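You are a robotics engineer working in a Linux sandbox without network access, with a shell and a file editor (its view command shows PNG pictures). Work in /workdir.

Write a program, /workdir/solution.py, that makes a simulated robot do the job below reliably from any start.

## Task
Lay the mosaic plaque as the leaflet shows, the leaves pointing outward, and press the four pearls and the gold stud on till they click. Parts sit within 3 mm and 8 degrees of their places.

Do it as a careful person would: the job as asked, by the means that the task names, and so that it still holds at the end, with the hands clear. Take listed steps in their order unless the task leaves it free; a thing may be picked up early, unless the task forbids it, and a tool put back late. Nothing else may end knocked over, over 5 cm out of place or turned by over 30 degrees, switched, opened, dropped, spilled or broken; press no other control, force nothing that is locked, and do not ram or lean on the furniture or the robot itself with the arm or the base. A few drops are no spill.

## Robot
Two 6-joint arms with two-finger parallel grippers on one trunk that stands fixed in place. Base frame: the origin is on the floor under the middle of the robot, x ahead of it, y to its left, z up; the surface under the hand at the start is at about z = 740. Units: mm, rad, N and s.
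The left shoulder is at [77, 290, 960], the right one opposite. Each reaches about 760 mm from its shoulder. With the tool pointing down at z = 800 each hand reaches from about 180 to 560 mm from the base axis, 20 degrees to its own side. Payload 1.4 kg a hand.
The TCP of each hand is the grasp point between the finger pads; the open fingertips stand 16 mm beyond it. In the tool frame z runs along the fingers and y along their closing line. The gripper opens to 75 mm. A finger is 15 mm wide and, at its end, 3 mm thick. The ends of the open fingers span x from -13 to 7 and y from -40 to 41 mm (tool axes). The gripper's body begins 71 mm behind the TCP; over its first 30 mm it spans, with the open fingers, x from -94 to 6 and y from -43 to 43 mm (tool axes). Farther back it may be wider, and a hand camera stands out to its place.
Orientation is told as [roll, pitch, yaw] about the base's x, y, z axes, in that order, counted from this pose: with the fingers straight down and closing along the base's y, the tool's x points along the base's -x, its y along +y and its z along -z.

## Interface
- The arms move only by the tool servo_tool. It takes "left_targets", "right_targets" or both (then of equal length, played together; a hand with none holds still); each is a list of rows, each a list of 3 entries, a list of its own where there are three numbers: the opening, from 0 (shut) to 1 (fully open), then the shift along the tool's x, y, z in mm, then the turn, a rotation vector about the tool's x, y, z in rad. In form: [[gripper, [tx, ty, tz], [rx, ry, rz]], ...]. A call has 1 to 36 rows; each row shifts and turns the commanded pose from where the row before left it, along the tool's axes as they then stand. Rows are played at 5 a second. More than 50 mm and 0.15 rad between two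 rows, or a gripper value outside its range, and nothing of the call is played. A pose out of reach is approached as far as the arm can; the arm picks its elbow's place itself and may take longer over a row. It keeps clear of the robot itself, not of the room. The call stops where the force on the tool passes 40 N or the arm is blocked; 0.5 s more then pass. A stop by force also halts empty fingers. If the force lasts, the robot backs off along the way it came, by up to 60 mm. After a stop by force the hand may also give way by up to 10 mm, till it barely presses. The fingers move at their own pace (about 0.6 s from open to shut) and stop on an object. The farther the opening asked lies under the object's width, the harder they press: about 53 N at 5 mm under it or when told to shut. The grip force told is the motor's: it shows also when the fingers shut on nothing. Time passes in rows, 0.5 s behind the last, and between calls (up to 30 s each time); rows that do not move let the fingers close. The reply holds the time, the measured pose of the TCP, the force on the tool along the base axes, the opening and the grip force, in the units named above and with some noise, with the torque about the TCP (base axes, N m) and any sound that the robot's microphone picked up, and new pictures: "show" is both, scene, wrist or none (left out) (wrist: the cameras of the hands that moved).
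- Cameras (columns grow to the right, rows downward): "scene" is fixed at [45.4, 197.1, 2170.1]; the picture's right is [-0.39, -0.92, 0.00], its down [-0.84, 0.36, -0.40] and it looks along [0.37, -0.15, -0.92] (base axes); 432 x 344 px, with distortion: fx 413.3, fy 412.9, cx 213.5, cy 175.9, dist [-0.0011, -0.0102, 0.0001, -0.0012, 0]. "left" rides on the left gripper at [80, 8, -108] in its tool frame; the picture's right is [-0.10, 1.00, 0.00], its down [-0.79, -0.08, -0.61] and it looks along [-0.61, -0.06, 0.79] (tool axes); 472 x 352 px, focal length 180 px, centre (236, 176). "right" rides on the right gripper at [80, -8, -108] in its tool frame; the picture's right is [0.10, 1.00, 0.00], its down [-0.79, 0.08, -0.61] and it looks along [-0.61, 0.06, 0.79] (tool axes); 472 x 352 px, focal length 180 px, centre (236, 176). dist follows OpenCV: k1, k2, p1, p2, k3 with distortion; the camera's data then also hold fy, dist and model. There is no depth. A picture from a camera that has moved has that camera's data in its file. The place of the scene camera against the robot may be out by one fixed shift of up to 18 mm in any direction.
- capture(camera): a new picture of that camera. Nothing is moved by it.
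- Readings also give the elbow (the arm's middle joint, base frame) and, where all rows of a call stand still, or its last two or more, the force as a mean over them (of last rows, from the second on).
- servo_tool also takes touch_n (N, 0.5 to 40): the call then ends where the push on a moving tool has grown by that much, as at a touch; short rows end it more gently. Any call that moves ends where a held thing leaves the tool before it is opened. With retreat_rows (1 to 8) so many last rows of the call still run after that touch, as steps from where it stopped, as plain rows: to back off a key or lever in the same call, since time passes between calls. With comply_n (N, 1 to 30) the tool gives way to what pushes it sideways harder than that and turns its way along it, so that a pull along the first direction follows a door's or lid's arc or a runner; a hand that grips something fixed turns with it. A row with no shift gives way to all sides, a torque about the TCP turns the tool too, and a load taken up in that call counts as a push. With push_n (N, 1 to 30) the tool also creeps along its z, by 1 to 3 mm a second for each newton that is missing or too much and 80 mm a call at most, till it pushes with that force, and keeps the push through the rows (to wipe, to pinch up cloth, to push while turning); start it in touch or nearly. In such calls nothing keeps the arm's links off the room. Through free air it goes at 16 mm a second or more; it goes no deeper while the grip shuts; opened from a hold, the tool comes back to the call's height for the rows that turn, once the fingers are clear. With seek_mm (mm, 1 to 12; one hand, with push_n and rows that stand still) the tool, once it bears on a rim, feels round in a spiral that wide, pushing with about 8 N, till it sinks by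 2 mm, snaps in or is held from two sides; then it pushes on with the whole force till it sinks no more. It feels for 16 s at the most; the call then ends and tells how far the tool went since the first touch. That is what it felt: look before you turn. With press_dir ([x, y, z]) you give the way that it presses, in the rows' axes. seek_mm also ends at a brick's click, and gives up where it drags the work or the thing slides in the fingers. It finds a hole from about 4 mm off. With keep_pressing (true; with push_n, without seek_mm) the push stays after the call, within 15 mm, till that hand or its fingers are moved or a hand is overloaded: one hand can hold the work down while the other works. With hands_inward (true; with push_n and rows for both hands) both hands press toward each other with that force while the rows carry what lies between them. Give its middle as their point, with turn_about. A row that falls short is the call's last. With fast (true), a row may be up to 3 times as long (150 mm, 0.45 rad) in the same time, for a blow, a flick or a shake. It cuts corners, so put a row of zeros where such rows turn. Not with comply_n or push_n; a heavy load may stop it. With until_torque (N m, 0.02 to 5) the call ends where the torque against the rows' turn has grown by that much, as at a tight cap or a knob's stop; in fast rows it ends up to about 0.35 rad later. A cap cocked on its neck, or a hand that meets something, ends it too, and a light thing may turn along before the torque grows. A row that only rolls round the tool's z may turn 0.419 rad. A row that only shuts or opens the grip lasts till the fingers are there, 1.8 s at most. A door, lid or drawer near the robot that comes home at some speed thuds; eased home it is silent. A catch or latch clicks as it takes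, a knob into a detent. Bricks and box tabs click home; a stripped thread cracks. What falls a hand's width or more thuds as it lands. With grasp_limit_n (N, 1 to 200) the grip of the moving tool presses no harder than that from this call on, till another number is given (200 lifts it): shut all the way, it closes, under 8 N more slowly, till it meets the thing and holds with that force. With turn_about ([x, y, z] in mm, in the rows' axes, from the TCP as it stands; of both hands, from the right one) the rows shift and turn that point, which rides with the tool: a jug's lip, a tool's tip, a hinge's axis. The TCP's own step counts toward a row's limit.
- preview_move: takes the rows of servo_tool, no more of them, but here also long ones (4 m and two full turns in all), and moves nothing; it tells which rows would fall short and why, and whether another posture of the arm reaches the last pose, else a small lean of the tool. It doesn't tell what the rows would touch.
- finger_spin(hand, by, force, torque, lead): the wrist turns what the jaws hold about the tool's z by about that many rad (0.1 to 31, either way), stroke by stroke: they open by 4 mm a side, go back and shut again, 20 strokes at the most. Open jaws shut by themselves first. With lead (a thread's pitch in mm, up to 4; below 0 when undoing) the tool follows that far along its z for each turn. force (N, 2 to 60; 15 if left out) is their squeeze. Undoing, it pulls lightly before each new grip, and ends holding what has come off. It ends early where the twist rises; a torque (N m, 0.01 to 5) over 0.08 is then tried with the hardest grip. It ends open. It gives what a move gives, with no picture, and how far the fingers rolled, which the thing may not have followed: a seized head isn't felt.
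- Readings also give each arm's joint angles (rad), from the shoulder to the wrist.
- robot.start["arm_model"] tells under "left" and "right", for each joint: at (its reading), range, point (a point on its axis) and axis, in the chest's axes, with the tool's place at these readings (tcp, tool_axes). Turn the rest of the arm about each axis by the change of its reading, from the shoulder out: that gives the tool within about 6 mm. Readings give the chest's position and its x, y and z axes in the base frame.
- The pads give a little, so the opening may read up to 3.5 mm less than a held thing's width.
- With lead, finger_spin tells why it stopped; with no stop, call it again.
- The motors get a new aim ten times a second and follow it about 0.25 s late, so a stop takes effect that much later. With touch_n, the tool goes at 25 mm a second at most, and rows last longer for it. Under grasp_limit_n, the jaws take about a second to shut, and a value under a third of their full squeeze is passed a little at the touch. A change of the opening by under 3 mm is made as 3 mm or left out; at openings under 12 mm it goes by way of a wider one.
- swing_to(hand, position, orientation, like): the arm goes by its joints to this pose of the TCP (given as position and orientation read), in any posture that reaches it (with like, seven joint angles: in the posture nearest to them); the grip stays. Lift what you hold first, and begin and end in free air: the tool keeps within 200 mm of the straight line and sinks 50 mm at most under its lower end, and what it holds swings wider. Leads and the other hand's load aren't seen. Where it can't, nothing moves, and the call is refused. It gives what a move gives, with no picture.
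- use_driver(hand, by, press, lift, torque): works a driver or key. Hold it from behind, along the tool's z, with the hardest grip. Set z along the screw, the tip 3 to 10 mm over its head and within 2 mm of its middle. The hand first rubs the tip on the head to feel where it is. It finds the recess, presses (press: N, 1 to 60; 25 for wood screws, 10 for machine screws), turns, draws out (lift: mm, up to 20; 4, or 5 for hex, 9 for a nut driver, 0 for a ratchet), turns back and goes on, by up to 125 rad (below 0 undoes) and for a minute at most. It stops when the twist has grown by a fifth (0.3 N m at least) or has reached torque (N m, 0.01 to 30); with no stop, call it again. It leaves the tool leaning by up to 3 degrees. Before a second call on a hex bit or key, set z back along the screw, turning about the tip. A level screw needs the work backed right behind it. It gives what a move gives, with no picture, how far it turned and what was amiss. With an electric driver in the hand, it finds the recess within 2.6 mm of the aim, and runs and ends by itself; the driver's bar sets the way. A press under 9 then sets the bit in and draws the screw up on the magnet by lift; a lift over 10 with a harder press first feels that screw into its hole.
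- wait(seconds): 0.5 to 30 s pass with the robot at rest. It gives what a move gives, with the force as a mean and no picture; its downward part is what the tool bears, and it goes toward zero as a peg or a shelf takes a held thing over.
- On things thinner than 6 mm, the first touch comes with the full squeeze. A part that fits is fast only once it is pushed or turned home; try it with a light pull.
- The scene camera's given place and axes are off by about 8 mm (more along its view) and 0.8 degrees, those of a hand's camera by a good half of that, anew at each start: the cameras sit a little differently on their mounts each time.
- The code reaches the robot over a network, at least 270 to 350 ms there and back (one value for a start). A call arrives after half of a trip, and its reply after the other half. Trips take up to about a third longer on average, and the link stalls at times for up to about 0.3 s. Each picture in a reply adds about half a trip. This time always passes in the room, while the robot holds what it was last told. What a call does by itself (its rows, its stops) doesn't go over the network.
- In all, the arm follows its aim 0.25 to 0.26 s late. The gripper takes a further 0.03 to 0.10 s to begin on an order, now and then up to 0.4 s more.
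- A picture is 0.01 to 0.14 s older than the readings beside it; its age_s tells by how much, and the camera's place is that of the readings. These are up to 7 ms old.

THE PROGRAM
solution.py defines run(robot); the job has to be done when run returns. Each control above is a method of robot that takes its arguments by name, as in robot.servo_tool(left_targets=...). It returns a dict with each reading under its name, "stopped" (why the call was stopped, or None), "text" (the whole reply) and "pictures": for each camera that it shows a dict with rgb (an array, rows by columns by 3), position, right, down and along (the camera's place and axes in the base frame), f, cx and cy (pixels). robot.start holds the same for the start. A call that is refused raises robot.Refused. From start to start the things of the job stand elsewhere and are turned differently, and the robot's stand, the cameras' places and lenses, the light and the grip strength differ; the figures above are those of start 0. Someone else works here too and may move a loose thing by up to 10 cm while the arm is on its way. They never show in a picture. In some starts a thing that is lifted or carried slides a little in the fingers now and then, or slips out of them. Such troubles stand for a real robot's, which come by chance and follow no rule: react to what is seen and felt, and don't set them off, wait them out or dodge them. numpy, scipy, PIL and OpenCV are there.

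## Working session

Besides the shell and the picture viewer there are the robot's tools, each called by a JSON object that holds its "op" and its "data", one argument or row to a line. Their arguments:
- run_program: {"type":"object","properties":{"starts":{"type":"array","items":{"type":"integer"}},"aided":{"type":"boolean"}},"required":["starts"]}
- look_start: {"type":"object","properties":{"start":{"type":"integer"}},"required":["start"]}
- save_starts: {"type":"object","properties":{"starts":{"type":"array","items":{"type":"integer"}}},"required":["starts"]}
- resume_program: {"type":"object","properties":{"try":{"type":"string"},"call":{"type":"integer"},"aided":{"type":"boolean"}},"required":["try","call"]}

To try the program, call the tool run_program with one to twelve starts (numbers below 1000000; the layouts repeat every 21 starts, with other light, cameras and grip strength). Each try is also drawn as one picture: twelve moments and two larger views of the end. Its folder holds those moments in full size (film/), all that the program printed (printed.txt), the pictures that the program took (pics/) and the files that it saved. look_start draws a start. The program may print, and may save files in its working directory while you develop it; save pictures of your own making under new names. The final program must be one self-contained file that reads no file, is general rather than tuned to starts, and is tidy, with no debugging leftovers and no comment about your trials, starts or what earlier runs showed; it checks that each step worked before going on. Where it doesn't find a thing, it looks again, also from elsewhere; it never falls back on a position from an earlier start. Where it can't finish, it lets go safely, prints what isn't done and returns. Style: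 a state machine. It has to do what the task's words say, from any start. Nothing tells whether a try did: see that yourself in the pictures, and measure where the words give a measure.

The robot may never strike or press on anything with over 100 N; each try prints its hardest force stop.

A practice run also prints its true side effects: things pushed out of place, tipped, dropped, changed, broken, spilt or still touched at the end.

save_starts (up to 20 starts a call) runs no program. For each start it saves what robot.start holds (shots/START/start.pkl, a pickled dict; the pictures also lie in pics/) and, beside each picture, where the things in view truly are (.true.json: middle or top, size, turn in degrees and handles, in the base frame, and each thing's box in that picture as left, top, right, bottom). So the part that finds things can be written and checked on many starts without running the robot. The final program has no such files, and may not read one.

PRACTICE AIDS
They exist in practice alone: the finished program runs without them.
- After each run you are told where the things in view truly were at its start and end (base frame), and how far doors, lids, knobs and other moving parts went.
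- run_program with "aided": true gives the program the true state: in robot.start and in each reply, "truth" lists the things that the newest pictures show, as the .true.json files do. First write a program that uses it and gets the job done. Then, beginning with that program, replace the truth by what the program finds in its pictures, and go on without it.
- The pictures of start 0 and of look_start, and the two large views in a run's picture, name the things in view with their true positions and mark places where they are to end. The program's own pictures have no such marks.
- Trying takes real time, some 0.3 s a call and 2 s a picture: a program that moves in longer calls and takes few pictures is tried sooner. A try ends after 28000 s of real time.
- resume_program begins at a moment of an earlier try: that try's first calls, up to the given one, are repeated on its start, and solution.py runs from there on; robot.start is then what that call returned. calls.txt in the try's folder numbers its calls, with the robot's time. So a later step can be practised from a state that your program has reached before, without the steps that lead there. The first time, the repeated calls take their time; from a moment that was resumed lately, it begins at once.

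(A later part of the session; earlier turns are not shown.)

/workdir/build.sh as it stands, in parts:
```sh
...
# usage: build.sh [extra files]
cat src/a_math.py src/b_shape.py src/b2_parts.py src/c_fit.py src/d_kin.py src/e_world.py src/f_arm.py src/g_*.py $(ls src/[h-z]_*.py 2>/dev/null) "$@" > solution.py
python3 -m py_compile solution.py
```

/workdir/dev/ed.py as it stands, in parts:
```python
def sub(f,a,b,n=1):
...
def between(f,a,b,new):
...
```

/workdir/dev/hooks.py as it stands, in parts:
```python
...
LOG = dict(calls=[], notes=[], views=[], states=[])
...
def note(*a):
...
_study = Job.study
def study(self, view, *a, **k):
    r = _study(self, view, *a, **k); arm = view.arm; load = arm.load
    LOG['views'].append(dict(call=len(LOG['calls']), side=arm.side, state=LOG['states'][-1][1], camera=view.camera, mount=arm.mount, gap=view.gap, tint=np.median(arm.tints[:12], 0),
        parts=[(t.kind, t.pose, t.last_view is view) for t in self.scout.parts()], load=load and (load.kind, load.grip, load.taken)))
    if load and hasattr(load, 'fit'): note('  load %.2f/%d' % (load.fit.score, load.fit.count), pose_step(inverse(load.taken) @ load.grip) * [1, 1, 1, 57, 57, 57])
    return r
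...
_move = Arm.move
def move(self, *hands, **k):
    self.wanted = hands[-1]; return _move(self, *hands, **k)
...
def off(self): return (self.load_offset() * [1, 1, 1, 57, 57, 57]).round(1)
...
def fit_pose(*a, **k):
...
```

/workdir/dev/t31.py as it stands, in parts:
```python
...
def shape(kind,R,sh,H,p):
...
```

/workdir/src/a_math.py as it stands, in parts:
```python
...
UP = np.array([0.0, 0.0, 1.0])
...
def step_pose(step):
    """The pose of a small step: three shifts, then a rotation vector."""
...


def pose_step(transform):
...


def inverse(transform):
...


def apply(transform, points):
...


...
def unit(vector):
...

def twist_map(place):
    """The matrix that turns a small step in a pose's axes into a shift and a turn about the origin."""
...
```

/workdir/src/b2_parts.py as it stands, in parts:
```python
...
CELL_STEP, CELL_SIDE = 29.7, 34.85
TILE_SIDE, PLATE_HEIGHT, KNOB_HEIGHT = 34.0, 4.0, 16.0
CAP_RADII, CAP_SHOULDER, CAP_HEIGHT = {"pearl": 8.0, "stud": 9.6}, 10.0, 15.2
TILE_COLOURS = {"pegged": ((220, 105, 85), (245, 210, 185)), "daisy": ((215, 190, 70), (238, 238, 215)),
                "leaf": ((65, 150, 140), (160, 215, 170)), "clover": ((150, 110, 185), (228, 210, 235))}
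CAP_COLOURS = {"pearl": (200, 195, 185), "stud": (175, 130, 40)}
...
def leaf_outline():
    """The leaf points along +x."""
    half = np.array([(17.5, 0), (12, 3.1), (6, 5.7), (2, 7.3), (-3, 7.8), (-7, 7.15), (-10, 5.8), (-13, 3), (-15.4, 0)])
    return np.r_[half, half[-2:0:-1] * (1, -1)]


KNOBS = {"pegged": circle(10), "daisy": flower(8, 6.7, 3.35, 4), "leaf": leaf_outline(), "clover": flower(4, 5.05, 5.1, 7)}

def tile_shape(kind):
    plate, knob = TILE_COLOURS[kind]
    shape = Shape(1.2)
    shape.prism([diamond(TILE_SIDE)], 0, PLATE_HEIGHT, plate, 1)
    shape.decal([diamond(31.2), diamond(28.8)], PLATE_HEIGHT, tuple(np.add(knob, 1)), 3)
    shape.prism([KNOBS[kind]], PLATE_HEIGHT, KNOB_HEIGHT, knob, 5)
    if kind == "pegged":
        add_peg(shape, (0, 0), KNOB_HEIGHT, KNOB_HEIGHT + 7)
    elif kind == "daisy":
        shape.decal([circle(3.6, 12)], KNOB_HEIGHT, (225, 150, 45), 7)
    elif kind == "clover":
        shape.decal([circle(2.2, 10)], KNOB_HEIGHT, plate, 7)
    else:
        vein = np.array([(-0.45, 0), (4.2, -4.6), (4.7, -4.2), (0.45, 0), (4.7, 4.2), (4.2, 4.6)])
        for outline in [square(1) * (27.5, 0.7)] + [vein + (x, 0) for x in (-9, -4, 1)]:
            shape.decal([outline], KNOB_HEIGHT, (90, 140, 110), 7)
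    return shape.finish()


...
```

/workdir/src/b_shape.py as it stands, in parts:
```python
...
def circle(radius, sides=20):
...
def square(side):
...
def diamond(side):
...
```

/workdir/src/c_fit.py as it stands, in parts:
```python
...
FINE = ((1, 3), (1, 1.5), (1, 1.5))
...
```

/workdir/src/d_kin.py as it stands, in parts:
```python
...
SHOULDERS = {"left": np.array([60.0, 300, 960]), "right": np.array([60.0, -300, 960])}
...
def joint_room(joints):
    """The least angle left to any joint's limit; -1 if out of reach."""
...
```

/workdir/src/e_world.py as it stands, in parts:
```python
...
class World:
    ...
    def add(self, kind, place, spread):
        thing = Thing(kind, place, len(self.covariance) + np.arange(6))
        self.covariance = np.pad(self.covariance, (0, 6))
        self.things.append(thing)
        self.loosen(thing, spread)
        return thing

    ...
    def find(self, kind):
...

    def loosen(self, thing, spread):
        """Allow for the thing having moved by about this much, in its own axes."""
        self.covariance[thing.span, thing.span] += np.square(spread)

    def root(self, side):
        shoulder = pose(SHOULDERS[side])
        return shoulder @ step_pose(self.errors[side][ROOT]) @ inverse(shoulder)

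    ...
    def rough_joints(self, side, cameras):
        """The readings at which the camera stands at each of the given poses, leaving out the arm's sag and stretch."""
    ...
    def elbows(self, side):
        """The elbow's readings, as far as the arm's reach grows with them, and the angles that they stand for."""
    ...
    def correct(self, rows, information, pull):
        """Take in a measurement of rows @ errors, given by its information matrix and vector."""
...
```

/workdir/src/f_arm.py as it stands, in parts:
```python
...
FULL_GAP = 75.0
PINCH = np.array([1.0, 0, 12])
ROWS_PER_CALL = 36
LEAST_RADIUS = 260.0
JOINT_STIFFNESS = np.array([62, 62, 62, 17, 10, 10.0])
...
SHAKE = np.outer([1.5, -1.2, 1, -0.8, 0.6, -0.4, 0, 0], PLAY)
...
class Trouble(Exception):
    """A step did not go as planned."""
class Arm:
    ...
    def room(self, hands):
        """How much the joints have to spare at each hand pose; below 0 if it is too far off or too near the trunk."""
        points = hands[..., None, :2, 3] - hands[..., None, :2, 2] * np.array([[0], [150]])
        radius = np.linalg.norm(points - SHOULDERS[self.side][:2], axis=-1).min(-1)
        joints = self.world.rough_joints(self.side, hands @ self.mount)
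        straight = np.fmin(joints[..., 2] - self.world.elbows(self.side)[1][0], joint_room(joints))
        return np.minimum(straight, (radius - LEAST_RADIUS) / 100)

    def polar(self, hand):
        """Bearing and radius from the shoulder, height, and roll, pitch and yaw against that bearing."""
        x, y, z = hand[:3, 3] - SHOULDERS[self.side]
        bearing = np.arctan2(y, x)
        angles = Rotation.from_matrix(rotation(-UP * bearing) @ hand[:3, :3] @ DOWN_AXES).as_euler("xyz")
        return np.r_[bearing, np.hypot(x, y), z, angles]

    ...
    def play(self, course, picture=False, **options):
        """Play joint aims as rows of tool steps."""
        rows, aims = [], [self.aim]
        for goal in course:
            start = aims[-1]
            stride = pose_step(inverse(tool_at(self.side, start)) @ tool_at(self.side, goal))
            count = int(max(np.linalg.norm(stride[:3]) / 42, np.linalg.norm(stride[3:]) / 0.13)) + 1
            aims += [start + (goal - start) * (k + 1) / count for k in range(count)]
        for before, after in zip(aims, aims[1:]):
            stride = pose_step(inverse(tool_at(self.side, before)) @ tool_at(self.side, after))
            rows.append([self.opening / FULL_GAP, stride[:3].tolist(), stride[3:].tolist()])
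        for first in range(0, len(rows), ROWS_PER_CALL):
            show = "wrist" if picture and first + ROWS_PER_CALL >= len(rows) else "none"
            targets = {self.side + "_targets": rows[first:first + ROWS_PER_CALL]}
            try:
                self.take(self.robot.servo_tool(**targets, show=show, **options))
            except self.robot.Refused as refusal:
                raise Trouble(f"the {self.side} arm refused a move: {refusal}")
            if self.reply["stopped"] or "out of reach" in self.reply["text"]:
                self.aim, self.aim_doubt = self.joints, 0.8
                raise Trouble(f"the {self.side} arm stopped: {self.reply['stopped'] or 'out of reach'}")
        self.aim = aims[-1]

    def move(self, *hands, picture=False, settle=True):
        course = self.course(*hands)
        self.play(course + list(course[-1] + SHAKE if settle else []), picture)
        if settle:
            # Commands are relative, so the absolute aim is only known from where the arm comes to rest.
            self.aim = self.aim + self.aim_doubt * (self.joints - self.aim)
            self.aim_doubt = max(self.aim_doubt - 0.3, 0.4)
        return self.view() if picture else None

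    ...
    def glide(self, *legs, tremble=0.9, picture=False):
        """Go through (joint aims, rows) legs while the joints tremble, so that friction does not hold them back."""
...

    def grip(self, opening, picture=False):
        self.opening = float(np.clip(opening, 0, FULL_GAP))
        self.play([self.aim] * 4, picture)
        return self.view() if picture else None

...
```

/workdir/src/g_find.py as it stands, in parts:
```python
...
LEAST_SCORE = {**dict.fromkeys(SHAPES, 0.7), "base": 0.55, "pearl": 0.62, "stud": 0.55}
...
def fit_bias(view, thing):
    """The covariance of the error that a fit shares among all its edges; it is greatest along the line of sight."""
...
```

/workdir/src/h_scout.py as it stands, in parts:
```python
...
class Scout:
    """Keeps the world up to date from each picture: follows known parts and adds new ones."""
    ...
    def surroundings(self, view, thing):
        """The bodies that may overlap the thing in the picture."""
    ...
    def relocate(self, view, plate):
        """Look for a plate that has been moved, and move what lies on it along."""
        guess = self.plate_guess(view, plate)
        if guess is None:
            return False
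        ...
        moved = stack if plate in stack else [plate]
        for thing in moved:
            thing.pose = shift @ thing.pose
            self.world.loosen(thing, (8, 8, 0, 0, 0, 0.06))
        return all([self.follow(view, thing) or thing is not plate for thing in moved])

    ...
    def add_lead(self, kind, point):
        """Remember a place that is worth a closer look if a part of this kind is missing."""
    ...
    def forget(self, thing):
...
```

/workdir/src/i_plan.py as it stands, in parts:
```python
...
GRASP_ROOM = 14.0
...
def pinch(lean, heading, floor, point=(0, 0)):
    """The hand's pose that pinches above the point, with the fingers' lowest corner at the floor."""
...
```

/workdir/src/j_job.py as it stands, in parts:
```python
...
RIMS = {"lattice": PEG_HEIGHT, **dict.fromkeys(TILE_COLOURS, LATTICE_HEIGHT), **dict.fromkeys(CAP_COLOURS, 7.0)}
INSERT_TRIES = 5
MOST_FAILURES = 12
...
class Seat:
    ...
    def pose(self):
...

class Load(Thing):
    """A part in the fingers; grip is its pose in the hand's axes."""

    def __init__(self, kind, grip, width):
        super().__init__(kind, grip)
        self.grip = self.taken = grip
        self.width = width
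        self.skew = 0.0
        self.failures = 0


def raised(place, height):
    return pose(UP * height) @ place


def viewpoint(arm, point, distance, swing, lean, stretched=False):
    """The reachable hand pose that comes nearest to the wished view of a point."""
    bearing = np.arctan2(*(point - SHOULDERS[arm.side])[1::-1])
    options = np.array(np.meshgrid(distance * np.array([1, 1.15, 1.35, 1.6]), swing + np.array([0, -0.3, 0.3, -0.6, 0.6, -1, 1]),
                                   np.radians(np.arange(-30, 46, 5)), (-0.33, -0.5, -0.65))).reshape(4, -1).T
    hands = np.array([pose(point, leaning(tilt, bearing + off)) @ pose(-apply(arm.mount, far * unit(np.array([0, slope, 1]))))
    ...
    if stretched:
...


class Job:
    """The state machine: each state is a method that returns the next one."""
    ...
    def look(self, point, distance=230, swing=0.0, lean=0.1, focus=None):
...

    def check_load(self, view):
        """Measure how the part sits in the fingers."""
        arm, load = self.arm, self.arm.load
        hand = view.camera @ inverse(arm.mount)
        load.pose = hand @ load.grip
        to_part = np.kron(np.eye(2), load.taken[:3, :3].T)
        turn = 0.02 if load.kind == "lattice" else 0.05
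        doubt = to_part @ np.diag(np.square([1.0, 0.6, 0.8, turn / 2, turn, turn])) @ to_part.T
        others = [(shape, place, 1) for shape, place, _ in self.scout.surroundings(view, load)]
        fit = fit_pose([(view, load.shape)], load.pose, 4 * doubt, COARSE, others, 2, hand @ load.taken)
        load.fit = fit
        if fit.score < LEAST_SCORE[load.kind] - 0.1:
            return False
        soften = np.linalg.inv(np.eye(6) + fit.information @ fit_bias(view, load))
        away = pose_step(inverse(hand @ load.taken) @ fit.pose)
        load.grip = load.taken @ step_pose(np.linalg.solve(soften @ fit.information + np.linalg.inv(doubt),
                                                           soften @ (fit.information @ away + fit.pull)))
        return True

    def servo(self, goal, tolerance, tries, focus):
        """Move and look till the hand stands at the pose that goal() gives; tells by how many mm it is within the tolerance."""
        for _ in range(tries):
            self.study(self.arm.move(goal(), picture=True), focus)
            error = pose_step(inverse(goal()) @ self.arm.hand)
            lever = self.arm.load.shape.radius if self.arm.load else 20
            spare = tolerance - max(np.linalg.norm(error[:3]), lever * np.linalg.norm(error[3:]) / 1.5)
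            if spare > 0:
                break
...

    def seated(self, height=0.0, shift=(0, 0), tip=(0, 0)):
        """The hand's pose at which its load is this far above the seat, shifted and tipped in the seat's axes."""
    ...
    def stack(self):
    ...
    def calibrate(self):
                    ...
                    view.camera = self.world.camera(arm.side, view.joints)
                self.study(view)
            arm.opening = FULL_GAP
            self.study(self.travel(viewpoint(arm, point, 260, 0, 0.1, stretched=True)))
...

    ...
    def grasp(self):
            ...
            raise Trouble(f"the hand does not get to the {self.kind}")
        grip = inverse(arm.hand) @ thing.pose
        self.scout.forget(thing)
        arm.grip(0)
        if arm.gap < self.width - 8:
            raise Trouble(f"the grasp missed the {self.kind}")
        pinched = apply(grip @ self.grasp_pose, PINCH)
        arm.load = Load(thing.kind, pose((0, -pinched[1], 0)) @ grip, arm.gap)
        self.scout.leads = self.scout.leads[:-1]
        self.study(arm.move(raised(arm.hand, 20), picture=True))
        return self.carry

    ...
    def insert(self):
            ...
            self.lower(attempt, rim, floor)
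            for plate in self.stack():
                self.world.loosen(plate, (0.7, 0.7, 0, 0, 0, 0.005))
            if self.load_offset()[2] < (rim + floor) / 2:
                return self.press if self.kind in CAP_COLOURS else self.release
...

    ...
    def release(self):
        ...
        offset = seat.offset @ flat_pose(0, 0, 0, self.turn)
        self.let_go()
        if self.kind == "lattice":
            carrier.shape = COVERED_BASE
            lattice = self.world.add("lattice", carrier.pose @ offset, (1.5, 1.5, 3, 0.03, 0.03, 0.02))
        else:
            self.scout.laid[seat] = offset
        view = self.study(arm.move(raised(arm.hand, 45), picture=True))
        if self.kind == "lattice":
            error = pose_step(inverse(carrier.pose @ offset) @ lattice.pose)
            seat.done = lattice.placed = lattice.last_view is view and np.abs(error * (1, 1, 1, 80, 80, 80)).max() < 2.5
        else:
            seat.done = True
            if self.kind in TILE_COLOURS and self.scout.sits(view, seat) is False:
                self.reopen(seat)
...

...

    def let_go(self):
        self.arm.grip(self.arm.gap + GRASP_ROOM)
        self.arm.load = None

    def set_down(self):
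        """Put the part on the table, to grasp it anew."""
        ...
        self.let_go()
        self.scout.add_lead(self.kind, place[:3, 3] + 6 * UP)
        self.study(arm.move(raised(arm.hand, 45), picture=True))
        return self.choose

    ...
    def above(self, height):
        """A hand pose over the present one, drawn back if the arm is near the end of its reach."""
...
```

```bash
cd /workdir/dev; cat > p1.py <<'E'
from ed import *
# geometry
sub('b2_parts.py','TILE_SIDE, PLATE_HEIGHT, KNOB_HEIGHT = 34.0, 4.0, 16.0','TILE_SIDE, PLATE_HEIGHT, KNOB_HEIGHT = 34.0, 4.6, 15.9')
sub('b2_parts.py','[(17.5, 0), (12, 3.1), (6, 5.7), (2, 7.3), (-3, 7.8), (-7, 7.15), (-10, 5.8), (-13, 3), (-15.4, 0)]','[(18, 0), (12, 3.2), (6, 5.9), (2, 7.4), (-3, 7.9), (-7, 7.05), (-10, 5.7), (-13, 2.5), (-15.2, 0)]')
sub('b2_parts.py','"pegged": circle(10)','"pegged": circle(9.9)')
sub('b2_parts.py','diamond(31.2), diamond(28.8)','diamond(30.75), diamond(28.35)')
sub('b2_parts.py','[(-0.45, 0), (4.2, -4.6), (4.7, -4.2), (0.45, 0), (4.7, 4.2), (4.2, 4.6)]','[(-0.55, 0), (4.85, -4.85), (5.4, -4.3), (0.55, 0), (5.4, 4.3), (4.85, 4.85)]')
sub('b2_parts.py','square(1) * (27.5, 0.7)]','square(1) * (27.3, 0.8) + (0.45, 0)]')
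sub('b2_parts.py','circle(3.6, 12)','circle(3.55, 12)')
# world
between('e_world.py','    def loosen(self','    def root(','''    def loosen(self, things, spread):
        """Allow for the things having moved together by about this much, in the first one's axes."""
        span = np.concatenate([thing.span for thing in things])
        shared = np.concatenate([twist_map(inverse(thing.pose) @ things[0].pose) for thing in things]) * spread
        self.covariance[np.ix_(span, span)] += shared @ shared.T

    def tie(self, thing, carrier, offset, spread):
        """Take in that the thing sits on its carrier at the given offset."""
        rows = np.zeros((6, len(self.covariance)))
        rows[:, thing.span], rows[:, carrier.span] = np.eye(6), -twist_map(inverse(offset))
        information = np.diag(1 / np.square(spread))
        self.correct(rows, information, information @ pose_step(inverse(thing.pose) @ carrier.pose @ offset))

''')
sub('e_world.py','self.loosen(thing, spread)','self.loosen([thing], spread)')
sub('h_scout.py','''            thing.pose = shift @ thing.pose
            self.world.loosen(thing, (8, 8, 0, 0, 0, 0.06))
''','''            thing.pose = shift @ thing.pose
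        self.world.loosen(moved, (8, 8, 0, 0, 0, 0.06))
''')
# arm
sub('f_arm.py','LEAST_RADIUS = 260.0','LEAST_RADIUS, TRUNK_FRONT, TRUNK_SIDE = 260.0, 245.0, 190.0')
between('f_arm.py','        joints = self.world.rough_joints(self.side, hands @ self.mount)','    def polar','''        wrist = points[..., 1, :]
        trunk = np.maximum(wrist[..., 0] - TRUNK_FRONT, wrist[..., 1] * np.sign(SHOULDERS[self.side][1]) - TRUNK_SIDE)
        joints = self.world.rough_joints(self.side, hands @ self.mount)
        straight = np.fmin(joints[..., 2] - self.world.elbows(self.side)[1][0], joint_room(joints))
        return np.minimum(straight, np.minimum(radius - LEAST_RADIUS, trunk) / 100)

''')
sub('f_arm.py','''        rows, aims = [], [self.aim]
''','''        if not np.isfinite(course).all():
            raise Trouble(f"the {self.side} arm does not reach far enough")
        rows, aims = [], [self.aim]
''')
between('f_arm.py','    def move(self','        if settle:','''    def move(self, *hands, picture=False, settle=True):
        course = self.course(*hands)
        self.play(course + list(course[-1] + SHAKE if settle else []), picture)
''')
between('f_arm.py','    def grip(self','    def view','''    def grip(self, opening, hand=None, force=20):
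        """Shut or open the fingers; if a pose is given, go there afterwards and look."""
        self.opening = float(np.clip(opening, 0, FULL_GAP))
        onward = [] if hand is None else self.course(hand)
        self.play([self.aim] * 3 + onward + onward[-1:], bool(onward), grasp_limit_n=force)
        return self.view() if onward else None

''')
# job
between('j_job.py','class Load(Thing)','def raised','''class Load(Thing):
    """A part in the fingers; grip is its pose in the hand's axes."""

    def __init__(self, kind, grip, width):
        super().__init__(kind, grip)
        self.grip, self.width = grip, width
        self.doubt = self.spread(np.array([1.0, 0.6, 0.8, 0.025, 0.04, 0.04]))
        self.skew = 0.0
        self.failures = 0

    def spread(self, steps):
        """The covariance, in the part's axes, of independent steps in the hand's axes about the pinch."""
        shared = twist_map(inverse(self.grip) @ pose(PINCH)) * steps * np.repeat([1, min(1, 50 / self.shape.radius)], 3)
        return shared @ shared.T

    def slipped(self, step):
        return pose(PINCH) @ step_pose(step) @ pose(-PINCH) @ self.grip


''')
between('j_job.py','    def check_load','    def servo','''    def check_load(self, view):
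        """Measure how the part sits in the fingers, and look wider if it seems to have slipped."""
        arm, load = self.arm, self.arm.load
        hand = view.camera @ inverse(arm.mount)
        load.pose = hand @ load.grip
        others = [(shape, place, 1) for shape, place, _ in self.scout.surroundings(view, load)]

        def best_fit(steps, slack):
            fits = [fit_pose([(view, load.shape)], hand @ load.slipped(step), slack, FINE, others, 2, load.pose) for step in steps]
            return min(fits, key=lambda fit: fit.misfit)

        doubt = load.doubt + load.spread(np.array([0.3, 0.15, 0.3, 0.004, 0.015, 0.008]))
        fit = best_fit(NUDGES, 4 * doubt + load.spread(np.array([1, 0.5, 1, 0.02, 0.04, 0.04])))
        load.fit = fit
        if fit.score < LEAST_SCORE[load.kind] - 0.15:
            wide = load.spread(np.array([5, 1, 5, 0.1, 0.3, 0.3]))
            far_fit = best_fit(SLIPS, wide)
            if far_fit.score < LEAST_SCORE[load.kind] - 0.1 or far_fit.misfit > fit.misfit - 0.08:
                return False
            fit, doubt = far_fit, wide
        soften = np.linalg.inv(np.eye(6) + fit.information @ fit_bias(view, load))
        away = pose_step(inverse(load.pose) @ fit.pose)
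        load.doubt = np.linalg.inv(soften @ fit.information + np.linalg.inv(doubt))
        load.grip = load.grip @ step_pose(load.doubt @ soften @ (fit.information @ away + fit.pull))
        return True

''')
sub('j_job.py','INSERT_TRIES = 5','''GRIP_FORCES = {"lattice": 40, **dict.fromkeys(TILE_COLOURS, 25), **dict.fromkeys(CAP_COLOURS, 45)}
# Steps in the hand's axes by which a held part may be off, or may have slipped.
NUDGES = np.array([(0, 0, 0, 0, 0, 0), (1, 0, 0.8, 0, 0, 0), (-1, 0, -0.8, 0, 0, 0), (0, 0, 0, 0, 0, 0.04), (0, 0, 0, 0, 0, -0.04)])
SLIPS = np.array([(x, 0, z, 0, turn, 0) for x in (-4, 0, 4) for z in (-2.5, 0, 2.5, 5) for turn in (-0.3, -0.15, 0, 0.15, 0.3)])
INSERT_TRIES = 5''')
between('j_job.py','        grip = inverse(arm.hand) @ thing.pose','        return self.carry','''        grip = inverse(arm.hand) @ thing.pose
        self.scout.forget(thing)
        view = arm.grip(0, self.above(22), GRIP_FORCES[self.kind])
        if arm.gap < self.width - 8:
            raise Trouble(f"the grasp missed the {self.kind}")
        pinched = apply(grip @ self.grasp_pose, PINCH)
        arm.load = Load(thing.kind, pose((0, -pinched[1], 0)) @ grip, arm.gap)
        self.scout.leads = self.scout.leads[:-1]
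        self.study(view)
''')
sub('j_job.py','''            for plate in self.stack():
                self.world.loosen(plate, (0.7, 0.7, 0, 0, 0, 0.005))
''','''            self.world.loosen(self.stack(), (0.7, 0.7, 0, 0, 0, 0.005))
''')
sub('j_job.py','''        self.let_go()
        if self.kind == "lattice":''','''        view = self.let_go()
        if self.kind == "lattice":''')
sub('j_job.py','''        view = self.study(arm.move(raised(arm.hand, 45), picture=True))
        if self.kind == "lattice":''','''        self.study(view)
        if self.kind == "lattice":''')
sub('j_job.py','''max() < 2.5
''','''max() < 2.5
            if seat.done:
                self.world.tie(lattice, carrier, offset, (0.4, 0.4, 0.2, 0.002, 0.002, 0.004))
''')
between('j_job.py','    def let_go','    def set_down','''    def let_go(self):
        self.arm.load = None
        return self.arm.grip(self.arm.gap + GRASP_ROOM, self.above(45))

''')
sub('j_job.py','''        self.let_go()
        self.scout.add_lead(self.kind, place[:3, 3] + 6 * UP)
        self.study(arm.move(raised(arm.hand, 45), picture=True))
''','''        self.scout.add_lead(self.kind, place[:3, 3] + 6 * UP)
        self.study(self.let_go())
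''')
sub('../dev/hooks.py',"load=load and (load.kind, load.grip, load.taken)))","load=load and (load.kind, load.grip, load.__dict__.setdefault('taken', before))))")
sub('../dev/hooks.py',"    r = _study(self, view, *a, **k); arm = view.arm; load = arm.load","    arm = view.arm; load = arm.load; before = load and load.grip; r = _study(self, view, *a, **k)")
E
python3 p1.py; cd ..; cat > exp/e11.py <<'E'

ORDER=("lattice","pegged","leaf","daisy","clover")
SURVEY={'left':((560,340),),'right':((330,-200),(470,-120),(520,-280))}
RNG=np.random.default_rng()
_insert=Job.insert
def insert(self):
    if self.kind=='lattice': return _insert(self)
    arm=self.arm; carrier=self.world.find('lattice'); rim=5; J=arm.joints_for; B=arm.bearing
    note('posture',arm.joints[1:5],'lean %.0f'%np.degrees(np.arccos(-arm.hand[2,2])),'gap',arm.gap)
    turn=self.turn
    for k,how in enumerate('CBSCBSCD'):
        a=RNG.uniform(0,7); b=np.array([np.cos(a),np.sin(a)])*(0,1,1.4)[k//3]; self.turn=turn+(0,0,RNG.choice([-1,1])*.017)[k//3]
        S=lambda h,s=0,t=(0,0): self.seated(h,b+s,t)
        th=.1
        cs=[c for c in circle(1,4)]; out=unit((self.seat.pose[:3,3]-SHOULDERS[arm.side])@self.seat.pose[:3,:2])
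        c=max(cs,key=lambda c:min(float(arm.room(S(rim,0,th*np.array([-c[1],c[0]])))),.15)-.05*abs(c@out)-.01*(c@out)); tip=th*np.array([-c[1],c[0]])
        u,v=unit(c+[-c[1],c[0]]),unit(c-[-c[1],c[0]])
        try:
            self.study(arm.move(S(rim+7.5,-1.8*(u+v),tip) if how in 'CD' else S(rim+6),picture=True),carrier); h=off(self)
            F=-1.5*UP
            if how=='B': arm.glide((J(S(rim+1.5)),3),(B(S(rim-.5),F),4),*[(B(S(rim-.5,3.2*min(i/14,1)*np.array([np.cos(i*.8),np.sin(i*.8)])),F),1) for i in range(1,21)],(B(S(-1),F),5),tremble=.7)
            if how=='S':
                arm.glide((J(S(rim+1.5)),3),(B(S(rim-.5),F/2),4))
                arm.play([arm.aim]*2,push_n=4,seek_mm=4,press_dir=(-arm.hand[2,:3]).tolist()); arm.aim,arm.aim_doubt=arm.joints,.8
            if how in 'CD':
                T=lambda h,p,q,t=tip:B(S(h,p*u+q*v,t),F)
                zig=[(T(rim-.5,2.7,-1.2),4),(T(rim-1,0,2.7),5),(T(rim-1.5,2.7,0),4),(T(rim-2,0,2),3)] if how=='C' else [(T(rim-1,2.5,2.5),8)]
                arm.glide((J(S(rim+3.5,-1.8*(u+v),tip)),2),(T(rim,-1.8,-1.8),5),*zig,(T(2,.3,.3),2),tremble=.7); mid=off(self)
                arm.glide((T(-.5,.3,.3,(0,0)),8),tremble=.7)
            else: mid=h
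            o=off(self); self.turn=turn
            note('TRY',how,k//3,'OK' if o[2]<2 else '--',mid[2],o[[0,1,2,5]],'g%.2f'%arm.load.fit.score,(pose_step(inverse(arm.load.taken)@arm.load.grip)*[1,1,1,57,57,57]).round(1))
        except Trouble as t: note('TRY',how,'T',t)
        self.world.loosen(self.stack(),(1,1,0,0,0,.007))
        if k<7: arm.play(arm.course(self.above(8)))
    self.turn=turn
    for s in self.seats:
        if s.kind==self.kind and s is not self.seat: s.done=True
    return self.release
Job.insert=insert
Scout.sits=(lambda f:lambda s,v,seat:f(s,v,seat) or True)(Scout.sits)
_choose=Job.choose
def choose(self):
    if len(LOG['calls'])>135: return None
    return _choose(self)
Job.choose=choose
E
./build.sh dev/hooks.py exp/e11.py
```

```text
(no output)
```

{"op": "run_program", "data": {
  "starts": [0,2,3,5]
}}

```text
start 0: the program ran to its end; ended at 714 s after 146 calls; force stops 0; side effects: none; picture: runs/020_start0/film.png
truly, at the start (base frame, mm): plaque base middle [494.0, 46.0, 755.0], turned -89.0 degrees; mosaic lattice middle [595.0, 290.0, 762.0], turned -90.0 degrees; daisy tile middle [419.0, -119.0, 754.0], turned 130.0 degrees; daisy tile middle [461.0, -283.0, 756.0], turned 0.0 degrees; daisy tile middle [704.0, -292.0, 753.0], turned 47.0 degrees; daisy tile middle [593.0, -151.0, 756.0], turned -7.0 degrees; leaf tile middle [286.0, -273.0, 748.0], turned 44.0 degrees; leaf tile middle [527.0, -349.0, 756.0], turned -92.0 degrees; leaf tile middle [593.0, -283.0, 756.0], turned -85.0 degrees; leaf tile middle [659.0, -217.0, 756.0], turned -95.0 degrees; clover tile middle [461.0, -217.0, 756.0], turned -84.0 degrees; clover tile middle [403.0, -364.0, 748.0], turned -62.0 degrees; clover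 tile middle [693.0, -106.0, 753.0], turned 46.0 degrees; clover tile middle [664.0, -390.0, 755.0], turned 114.0 degrees; pegged tile middle [527.0, -283.0, 760.0], turned -91.0 degrees; corner pearl middle [478.0, 376.0, 755.0], turned 25.0 degrees
truly, at the end (base frame, mm): plaque base middle [499.0, 38.0, 755.0], turned -87.0 degrees; mosaic lattice middle [499.0, 38.0, 760.0], turned -87.0 degrees; daisy tile middle [419.0, -119.0, 754.0], turned 131.0 degrees; daisy tile middle [470.0, 6.0, 766.0], turned 3.0 degrees; daisy tile middle [704.0, -292.0, 753.0], turned 47.0 degrees; daisy tile middle [593.0, -151.0, 756.0], turned -7.0 degrees; leaf tile middle [558.0, 41.0, 766.0], turned -87.0 degrees; leaf tile middle [593.0, -283.0, 756.0], turned -85.0 degrees; leaf tile middle [659.0, -217.0, 756.0], turned -95.0 degrees; clover tile middle [461.0, -217.0, 756.0], turned -84.0 degrees; clover tile middle [403.0, -364.0, 748.0], turned -62.0 degrees; clover tile middle [693.0, -106.0, 753.0], turned 46.0 degrees; clover tile middle [664.0, -390.0, 755.0], turned 114.0 degrees; pegged tile middle [507.0, -87.0, 752.0], turned -41.0 degrees; corner pearl middle [478.0, 376.0, 755.0], turned 25.0 degrees; corner pearl middle [447.0, 330.0, 755.0], turned -55.0 degrees
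calls 146 views 71 cpu 65

start 2: the program ran to its end; ended at 707 s after 146 calls; force stops 0; side effects: none; picture: runs/020_start2/film.png
truly, at the start (base frame, mm): plaque base middle [407.0, 136.0, 755.0], turned 102.0 degrees; mosaic lattice middle [545.0, 390.0, 762.0], turned -90.0 degrees; daisy tile middle [477.0, -117.0, 756.0], turned 7.0 degrees; daisy tile middle [411.0, -183.0, 756.0], turned 0.0 degrees; daisy tile middle [596.0, -265.0, 756.0], turned -4.0 degrees; daisy tile middle [543.0, -51.0, 756.0], turned -7.0 degrees; leaf tile middle [368.0, -43.0, 754.0], turned -149.0 degrees; leaf tile middle [493.0, -257.0, 756.0], turned -83.0 degrees; leaf tile middle [543.0, -183.0, 756.0], turned -85.0 degrees; leaf tile middle [624.0, -109.0, 756.0], turned -164.0 degrees; clover tile middle [275.0, -126.0, 748.0], turned -139.0 degrees; clover tile middle [411.0, -249.0, 756.0], turned -179.0 degrees; clover tile middle [477.0, -51.0, 756.0], turned -84.0 degrees; clover tile middle [543.0, -117.0, 756.0], turned 180.0 degrees; pegged tile middle [629.0, -187.0, 760.0], turned 104.0 degrees; corner pearl middle [428.0, 454.0, 755.0], turned -165.0 degrees
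truly, at the end (base frame, mm): plaque base middle [407.0, 134.0, 755.0], turned 102.0 degrees; mosaic lattice middle [406.0, 134.0, 760.0], turned -168.0 degrees; daisy tile middle [477.0, -117.0, 756.0], turned 7.0 degrees; daisy tile middle [411.0, -183.0, 756.0], turned 0.0 degrees; daisy tile middle [596.0, -265.0, 756.0], turned -4.0 degrees; daisy tile middle [543.0, -51.0, 756.0], turned -7.0 degrees; leaf tile middle [418.0, 76.0, 766.0], turned -168.0 degrees; leaf tile middle [493.0, -257.0, 756.0], turned -83.0 degrees; leaf tile middle [543.0, -183.0, 756.0], turned -85.0 degrees; leaf tile middle [624.0, -109.0, 756.0], turned -164.0 degrees; clover tile middle [275.0, -126.0, 748.0], turned -139.0 degrees; clover tile middle [411.0, -249.0, 756.0], turned -179.0 degrees; clover tile middle [477.0, -51.0, 756.0], turned -84.0 degrees; clover tile middle [543.0, -117.0, 756.0], turned 180.0 degrees; pegged tile middle [405.0, 136.0, 772.0], turned 101.0 degrees; corner pearl middle [428.0, 454.0, 755.0], turned -165.0 degrees
calls 146 views 67 cpu 47

start 3: the program ran to its end; ended at 772 s after 160 calls; force stops 0; side effects: none; picture: runs/020_start3/film.png
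truly, at the start (base frame, mm): plaque base middle [444.0, 200.0, 755.0], turned -87.0 degrees; mosaic lattice middle [545.0, 440.0, 762.0], turned -90.0 degrees; daisy tile middle [477.0, -67.0, 756.0], turned 7.0 degrees; daisy tile middle [293.0, -147.0, 748.0], turned 170.0 degrees; daisy tile middle [536.0, -221.0, 756.0], turned -9.0 degrees; daisy tile middle [564.0, 33.0, 756.0], turned -103.0 degrees; leaf tile middle [411.0, -1.0, 756.0], turned -178.0 degrees; leaf tile middle [651.0, -210.0, 754.0], turned -133.0 degrees; leaf tile middle [543.0, -133.0, 756.0], turned -85.0 degrees; leaf tile middle [609.0, -67.0, 756.0], turned -95.0 degrees; clover tile middle [261.0, 30.0, 748.0], turned 101.0 degrees; clover tile middle [366.0, -224.0, 754.0], turned -165.0 degrees; clover tile middle [477.0, -1.0, 756.0], turned -84.0 degrees; clover tile middle [543.0, -67.0, 756.0], turned 180.0 degrees; pegged tile middle [477.0, -133.0, 760.0], turned -91.0 degrees; corner pearl middle [406.0, 502.0, 755.0], turned 121.0 degrees
truly, at the end (base frame, mm): plaque base middle [429.0, 206.0, 755.0], turned -84.0 degrees; mosaic lattice middle [429.0, 206.0, 760.0], turned -174.0 degrees; daisy tile middle [483.0, -69.0, 756.0], turned 4.0 degrees; daisy tile middle [456.0, 180.0, 771.0], turned -173.0 degrees; daisy tile middle [536.0, -221.0, 756.0], turned -9.0 degrees; daisy tile middle [564.0, 33.0, 756.0], turned -103.0 degrees; leaf tile middle [414.0, -2.0, 756.0], turned -179.0 degrees; leaf tile middle [652.0, -210.0, 754.0], turned -132.0 degrees; leaf tile middle [488.0, 212.0, 766.0], turned -84.0 degrees; leaf tile middle [609.0, -67.0, 756.0], turned -95.0 degrees; clover tile middle [261.0, 30.0, 748.0], turned 101.0 degrees; clover tile middle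 [366.0, -224.0, 754.0], turned -165.0 degrees; clover tile middle [477.0, -1.0, 756.0], turned -84.0 degrees; clover tile middle [543.0, -67.0, 756.0], turned 180.0 degrees; pegged tile middle [429.0, 206.0, 770.0], turned -85.0 degrees; corner pearl middle [406.0, 502.0, 755.0], turned 121.0 degrees
calls 160 views 82 cpu 63

start 5: the program ran to its end; ended at 733 s after 158 calls; force stops 0; side effects: mp leaf0 is still touched; picture: runs/020_start5/film.png
truly, at the start (base frame, mm): plaque base middle [415.0, -10.0, 755.0], turned -179.0 degrees; mosaic lattice middle [545.0, 240.0, 762.0], turned -90.0 degrees; daisy tile middle [477.0, -267.0, 756.0], turned 7.0 degrees; daisy tile middle [411.0, -333.0, 756.0], turned 0.0 degrees; daisy tile middle [525.0, -411.0, 756.0], turned 46.0 degrees; daisy tile middle [624.0, -432.0, 756.0], turned -93.0 degrees; leaf tile middle [259.0, -191.0, 748.0], turned 117.0 degrees; leaf tile middle [655.0, -346.0, 753.0], turned -109.0 degrees; leaf tile middle [543.0, -333.0, 756.0], turned -85.0 degrees; leaf tile middle [627.0, -261.0, 756.0], turned -84.0 degrees; clover tile middle [411.0, -267.0, 756.0], turned -84.0 degrees; clover tile middle [395.0, -423.0, 756.0], turned 135.0 degrees; clover tile middle [477.0, -201.0, 756.0], turned -84.0 degrees; clover tile middle [543.0, -267.0, 756.0], turned 180.0 degrees; pegged tile middle [338.0, -314.0, 752.0], turned -179.0 degrees; corner pearl middle [408.0, 318.0, 755.0], turned 180.0 degrees
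truly, at the end (base frame, mm): plaque base middle [415.0, -10.0, 755.0], turned -179.0 degrees; mosaic lattice middle [415.0, -9.0, 760.0], turned -89.0 degrees; daisy tile middle [477.0, -267.0, 756.0], turned 7.0 degrees; daisy tile middle [411.0, -333.0, 756.0], turned 0.0 degrees; daisy tile middle [525.0, -411.0, 756.0], turned 46.0 degrees; daisy tile middle [624.0, -432.0, 756.0], turned -93.0 degrees; leaf tile middle [455.0, 6.0, 776.0], turned -89.0 degrees; leaf tile middle [655.0, -346.0, 753.0], turned -109.0 degrees; leaf tile middle [475.0, -7.0, 766.0], turned -89.0 degrees; leaf tile middle [243.0, -56.0, 748.0], turned 22.0 degrees; clover tile middle [411.0, -267.0, 756.0], turned -84.0 degrees; clover tile middle [395.0, -423.0, 756.0], turned 135.0 degrees; clover tile middle [477.0, -201.0, 756.0], turned -84.0 degrees; clover tile middle [543.0, -267.0, 756.0], turned 180.0 degrees; pegged tile middle [415.0, -10.0, 770.0], turned -89.0 degrees; corner pearl middle [370.0, 122.0, 747.0], turned -63.0 degrees
calls 158 views 73 cpu 40
```

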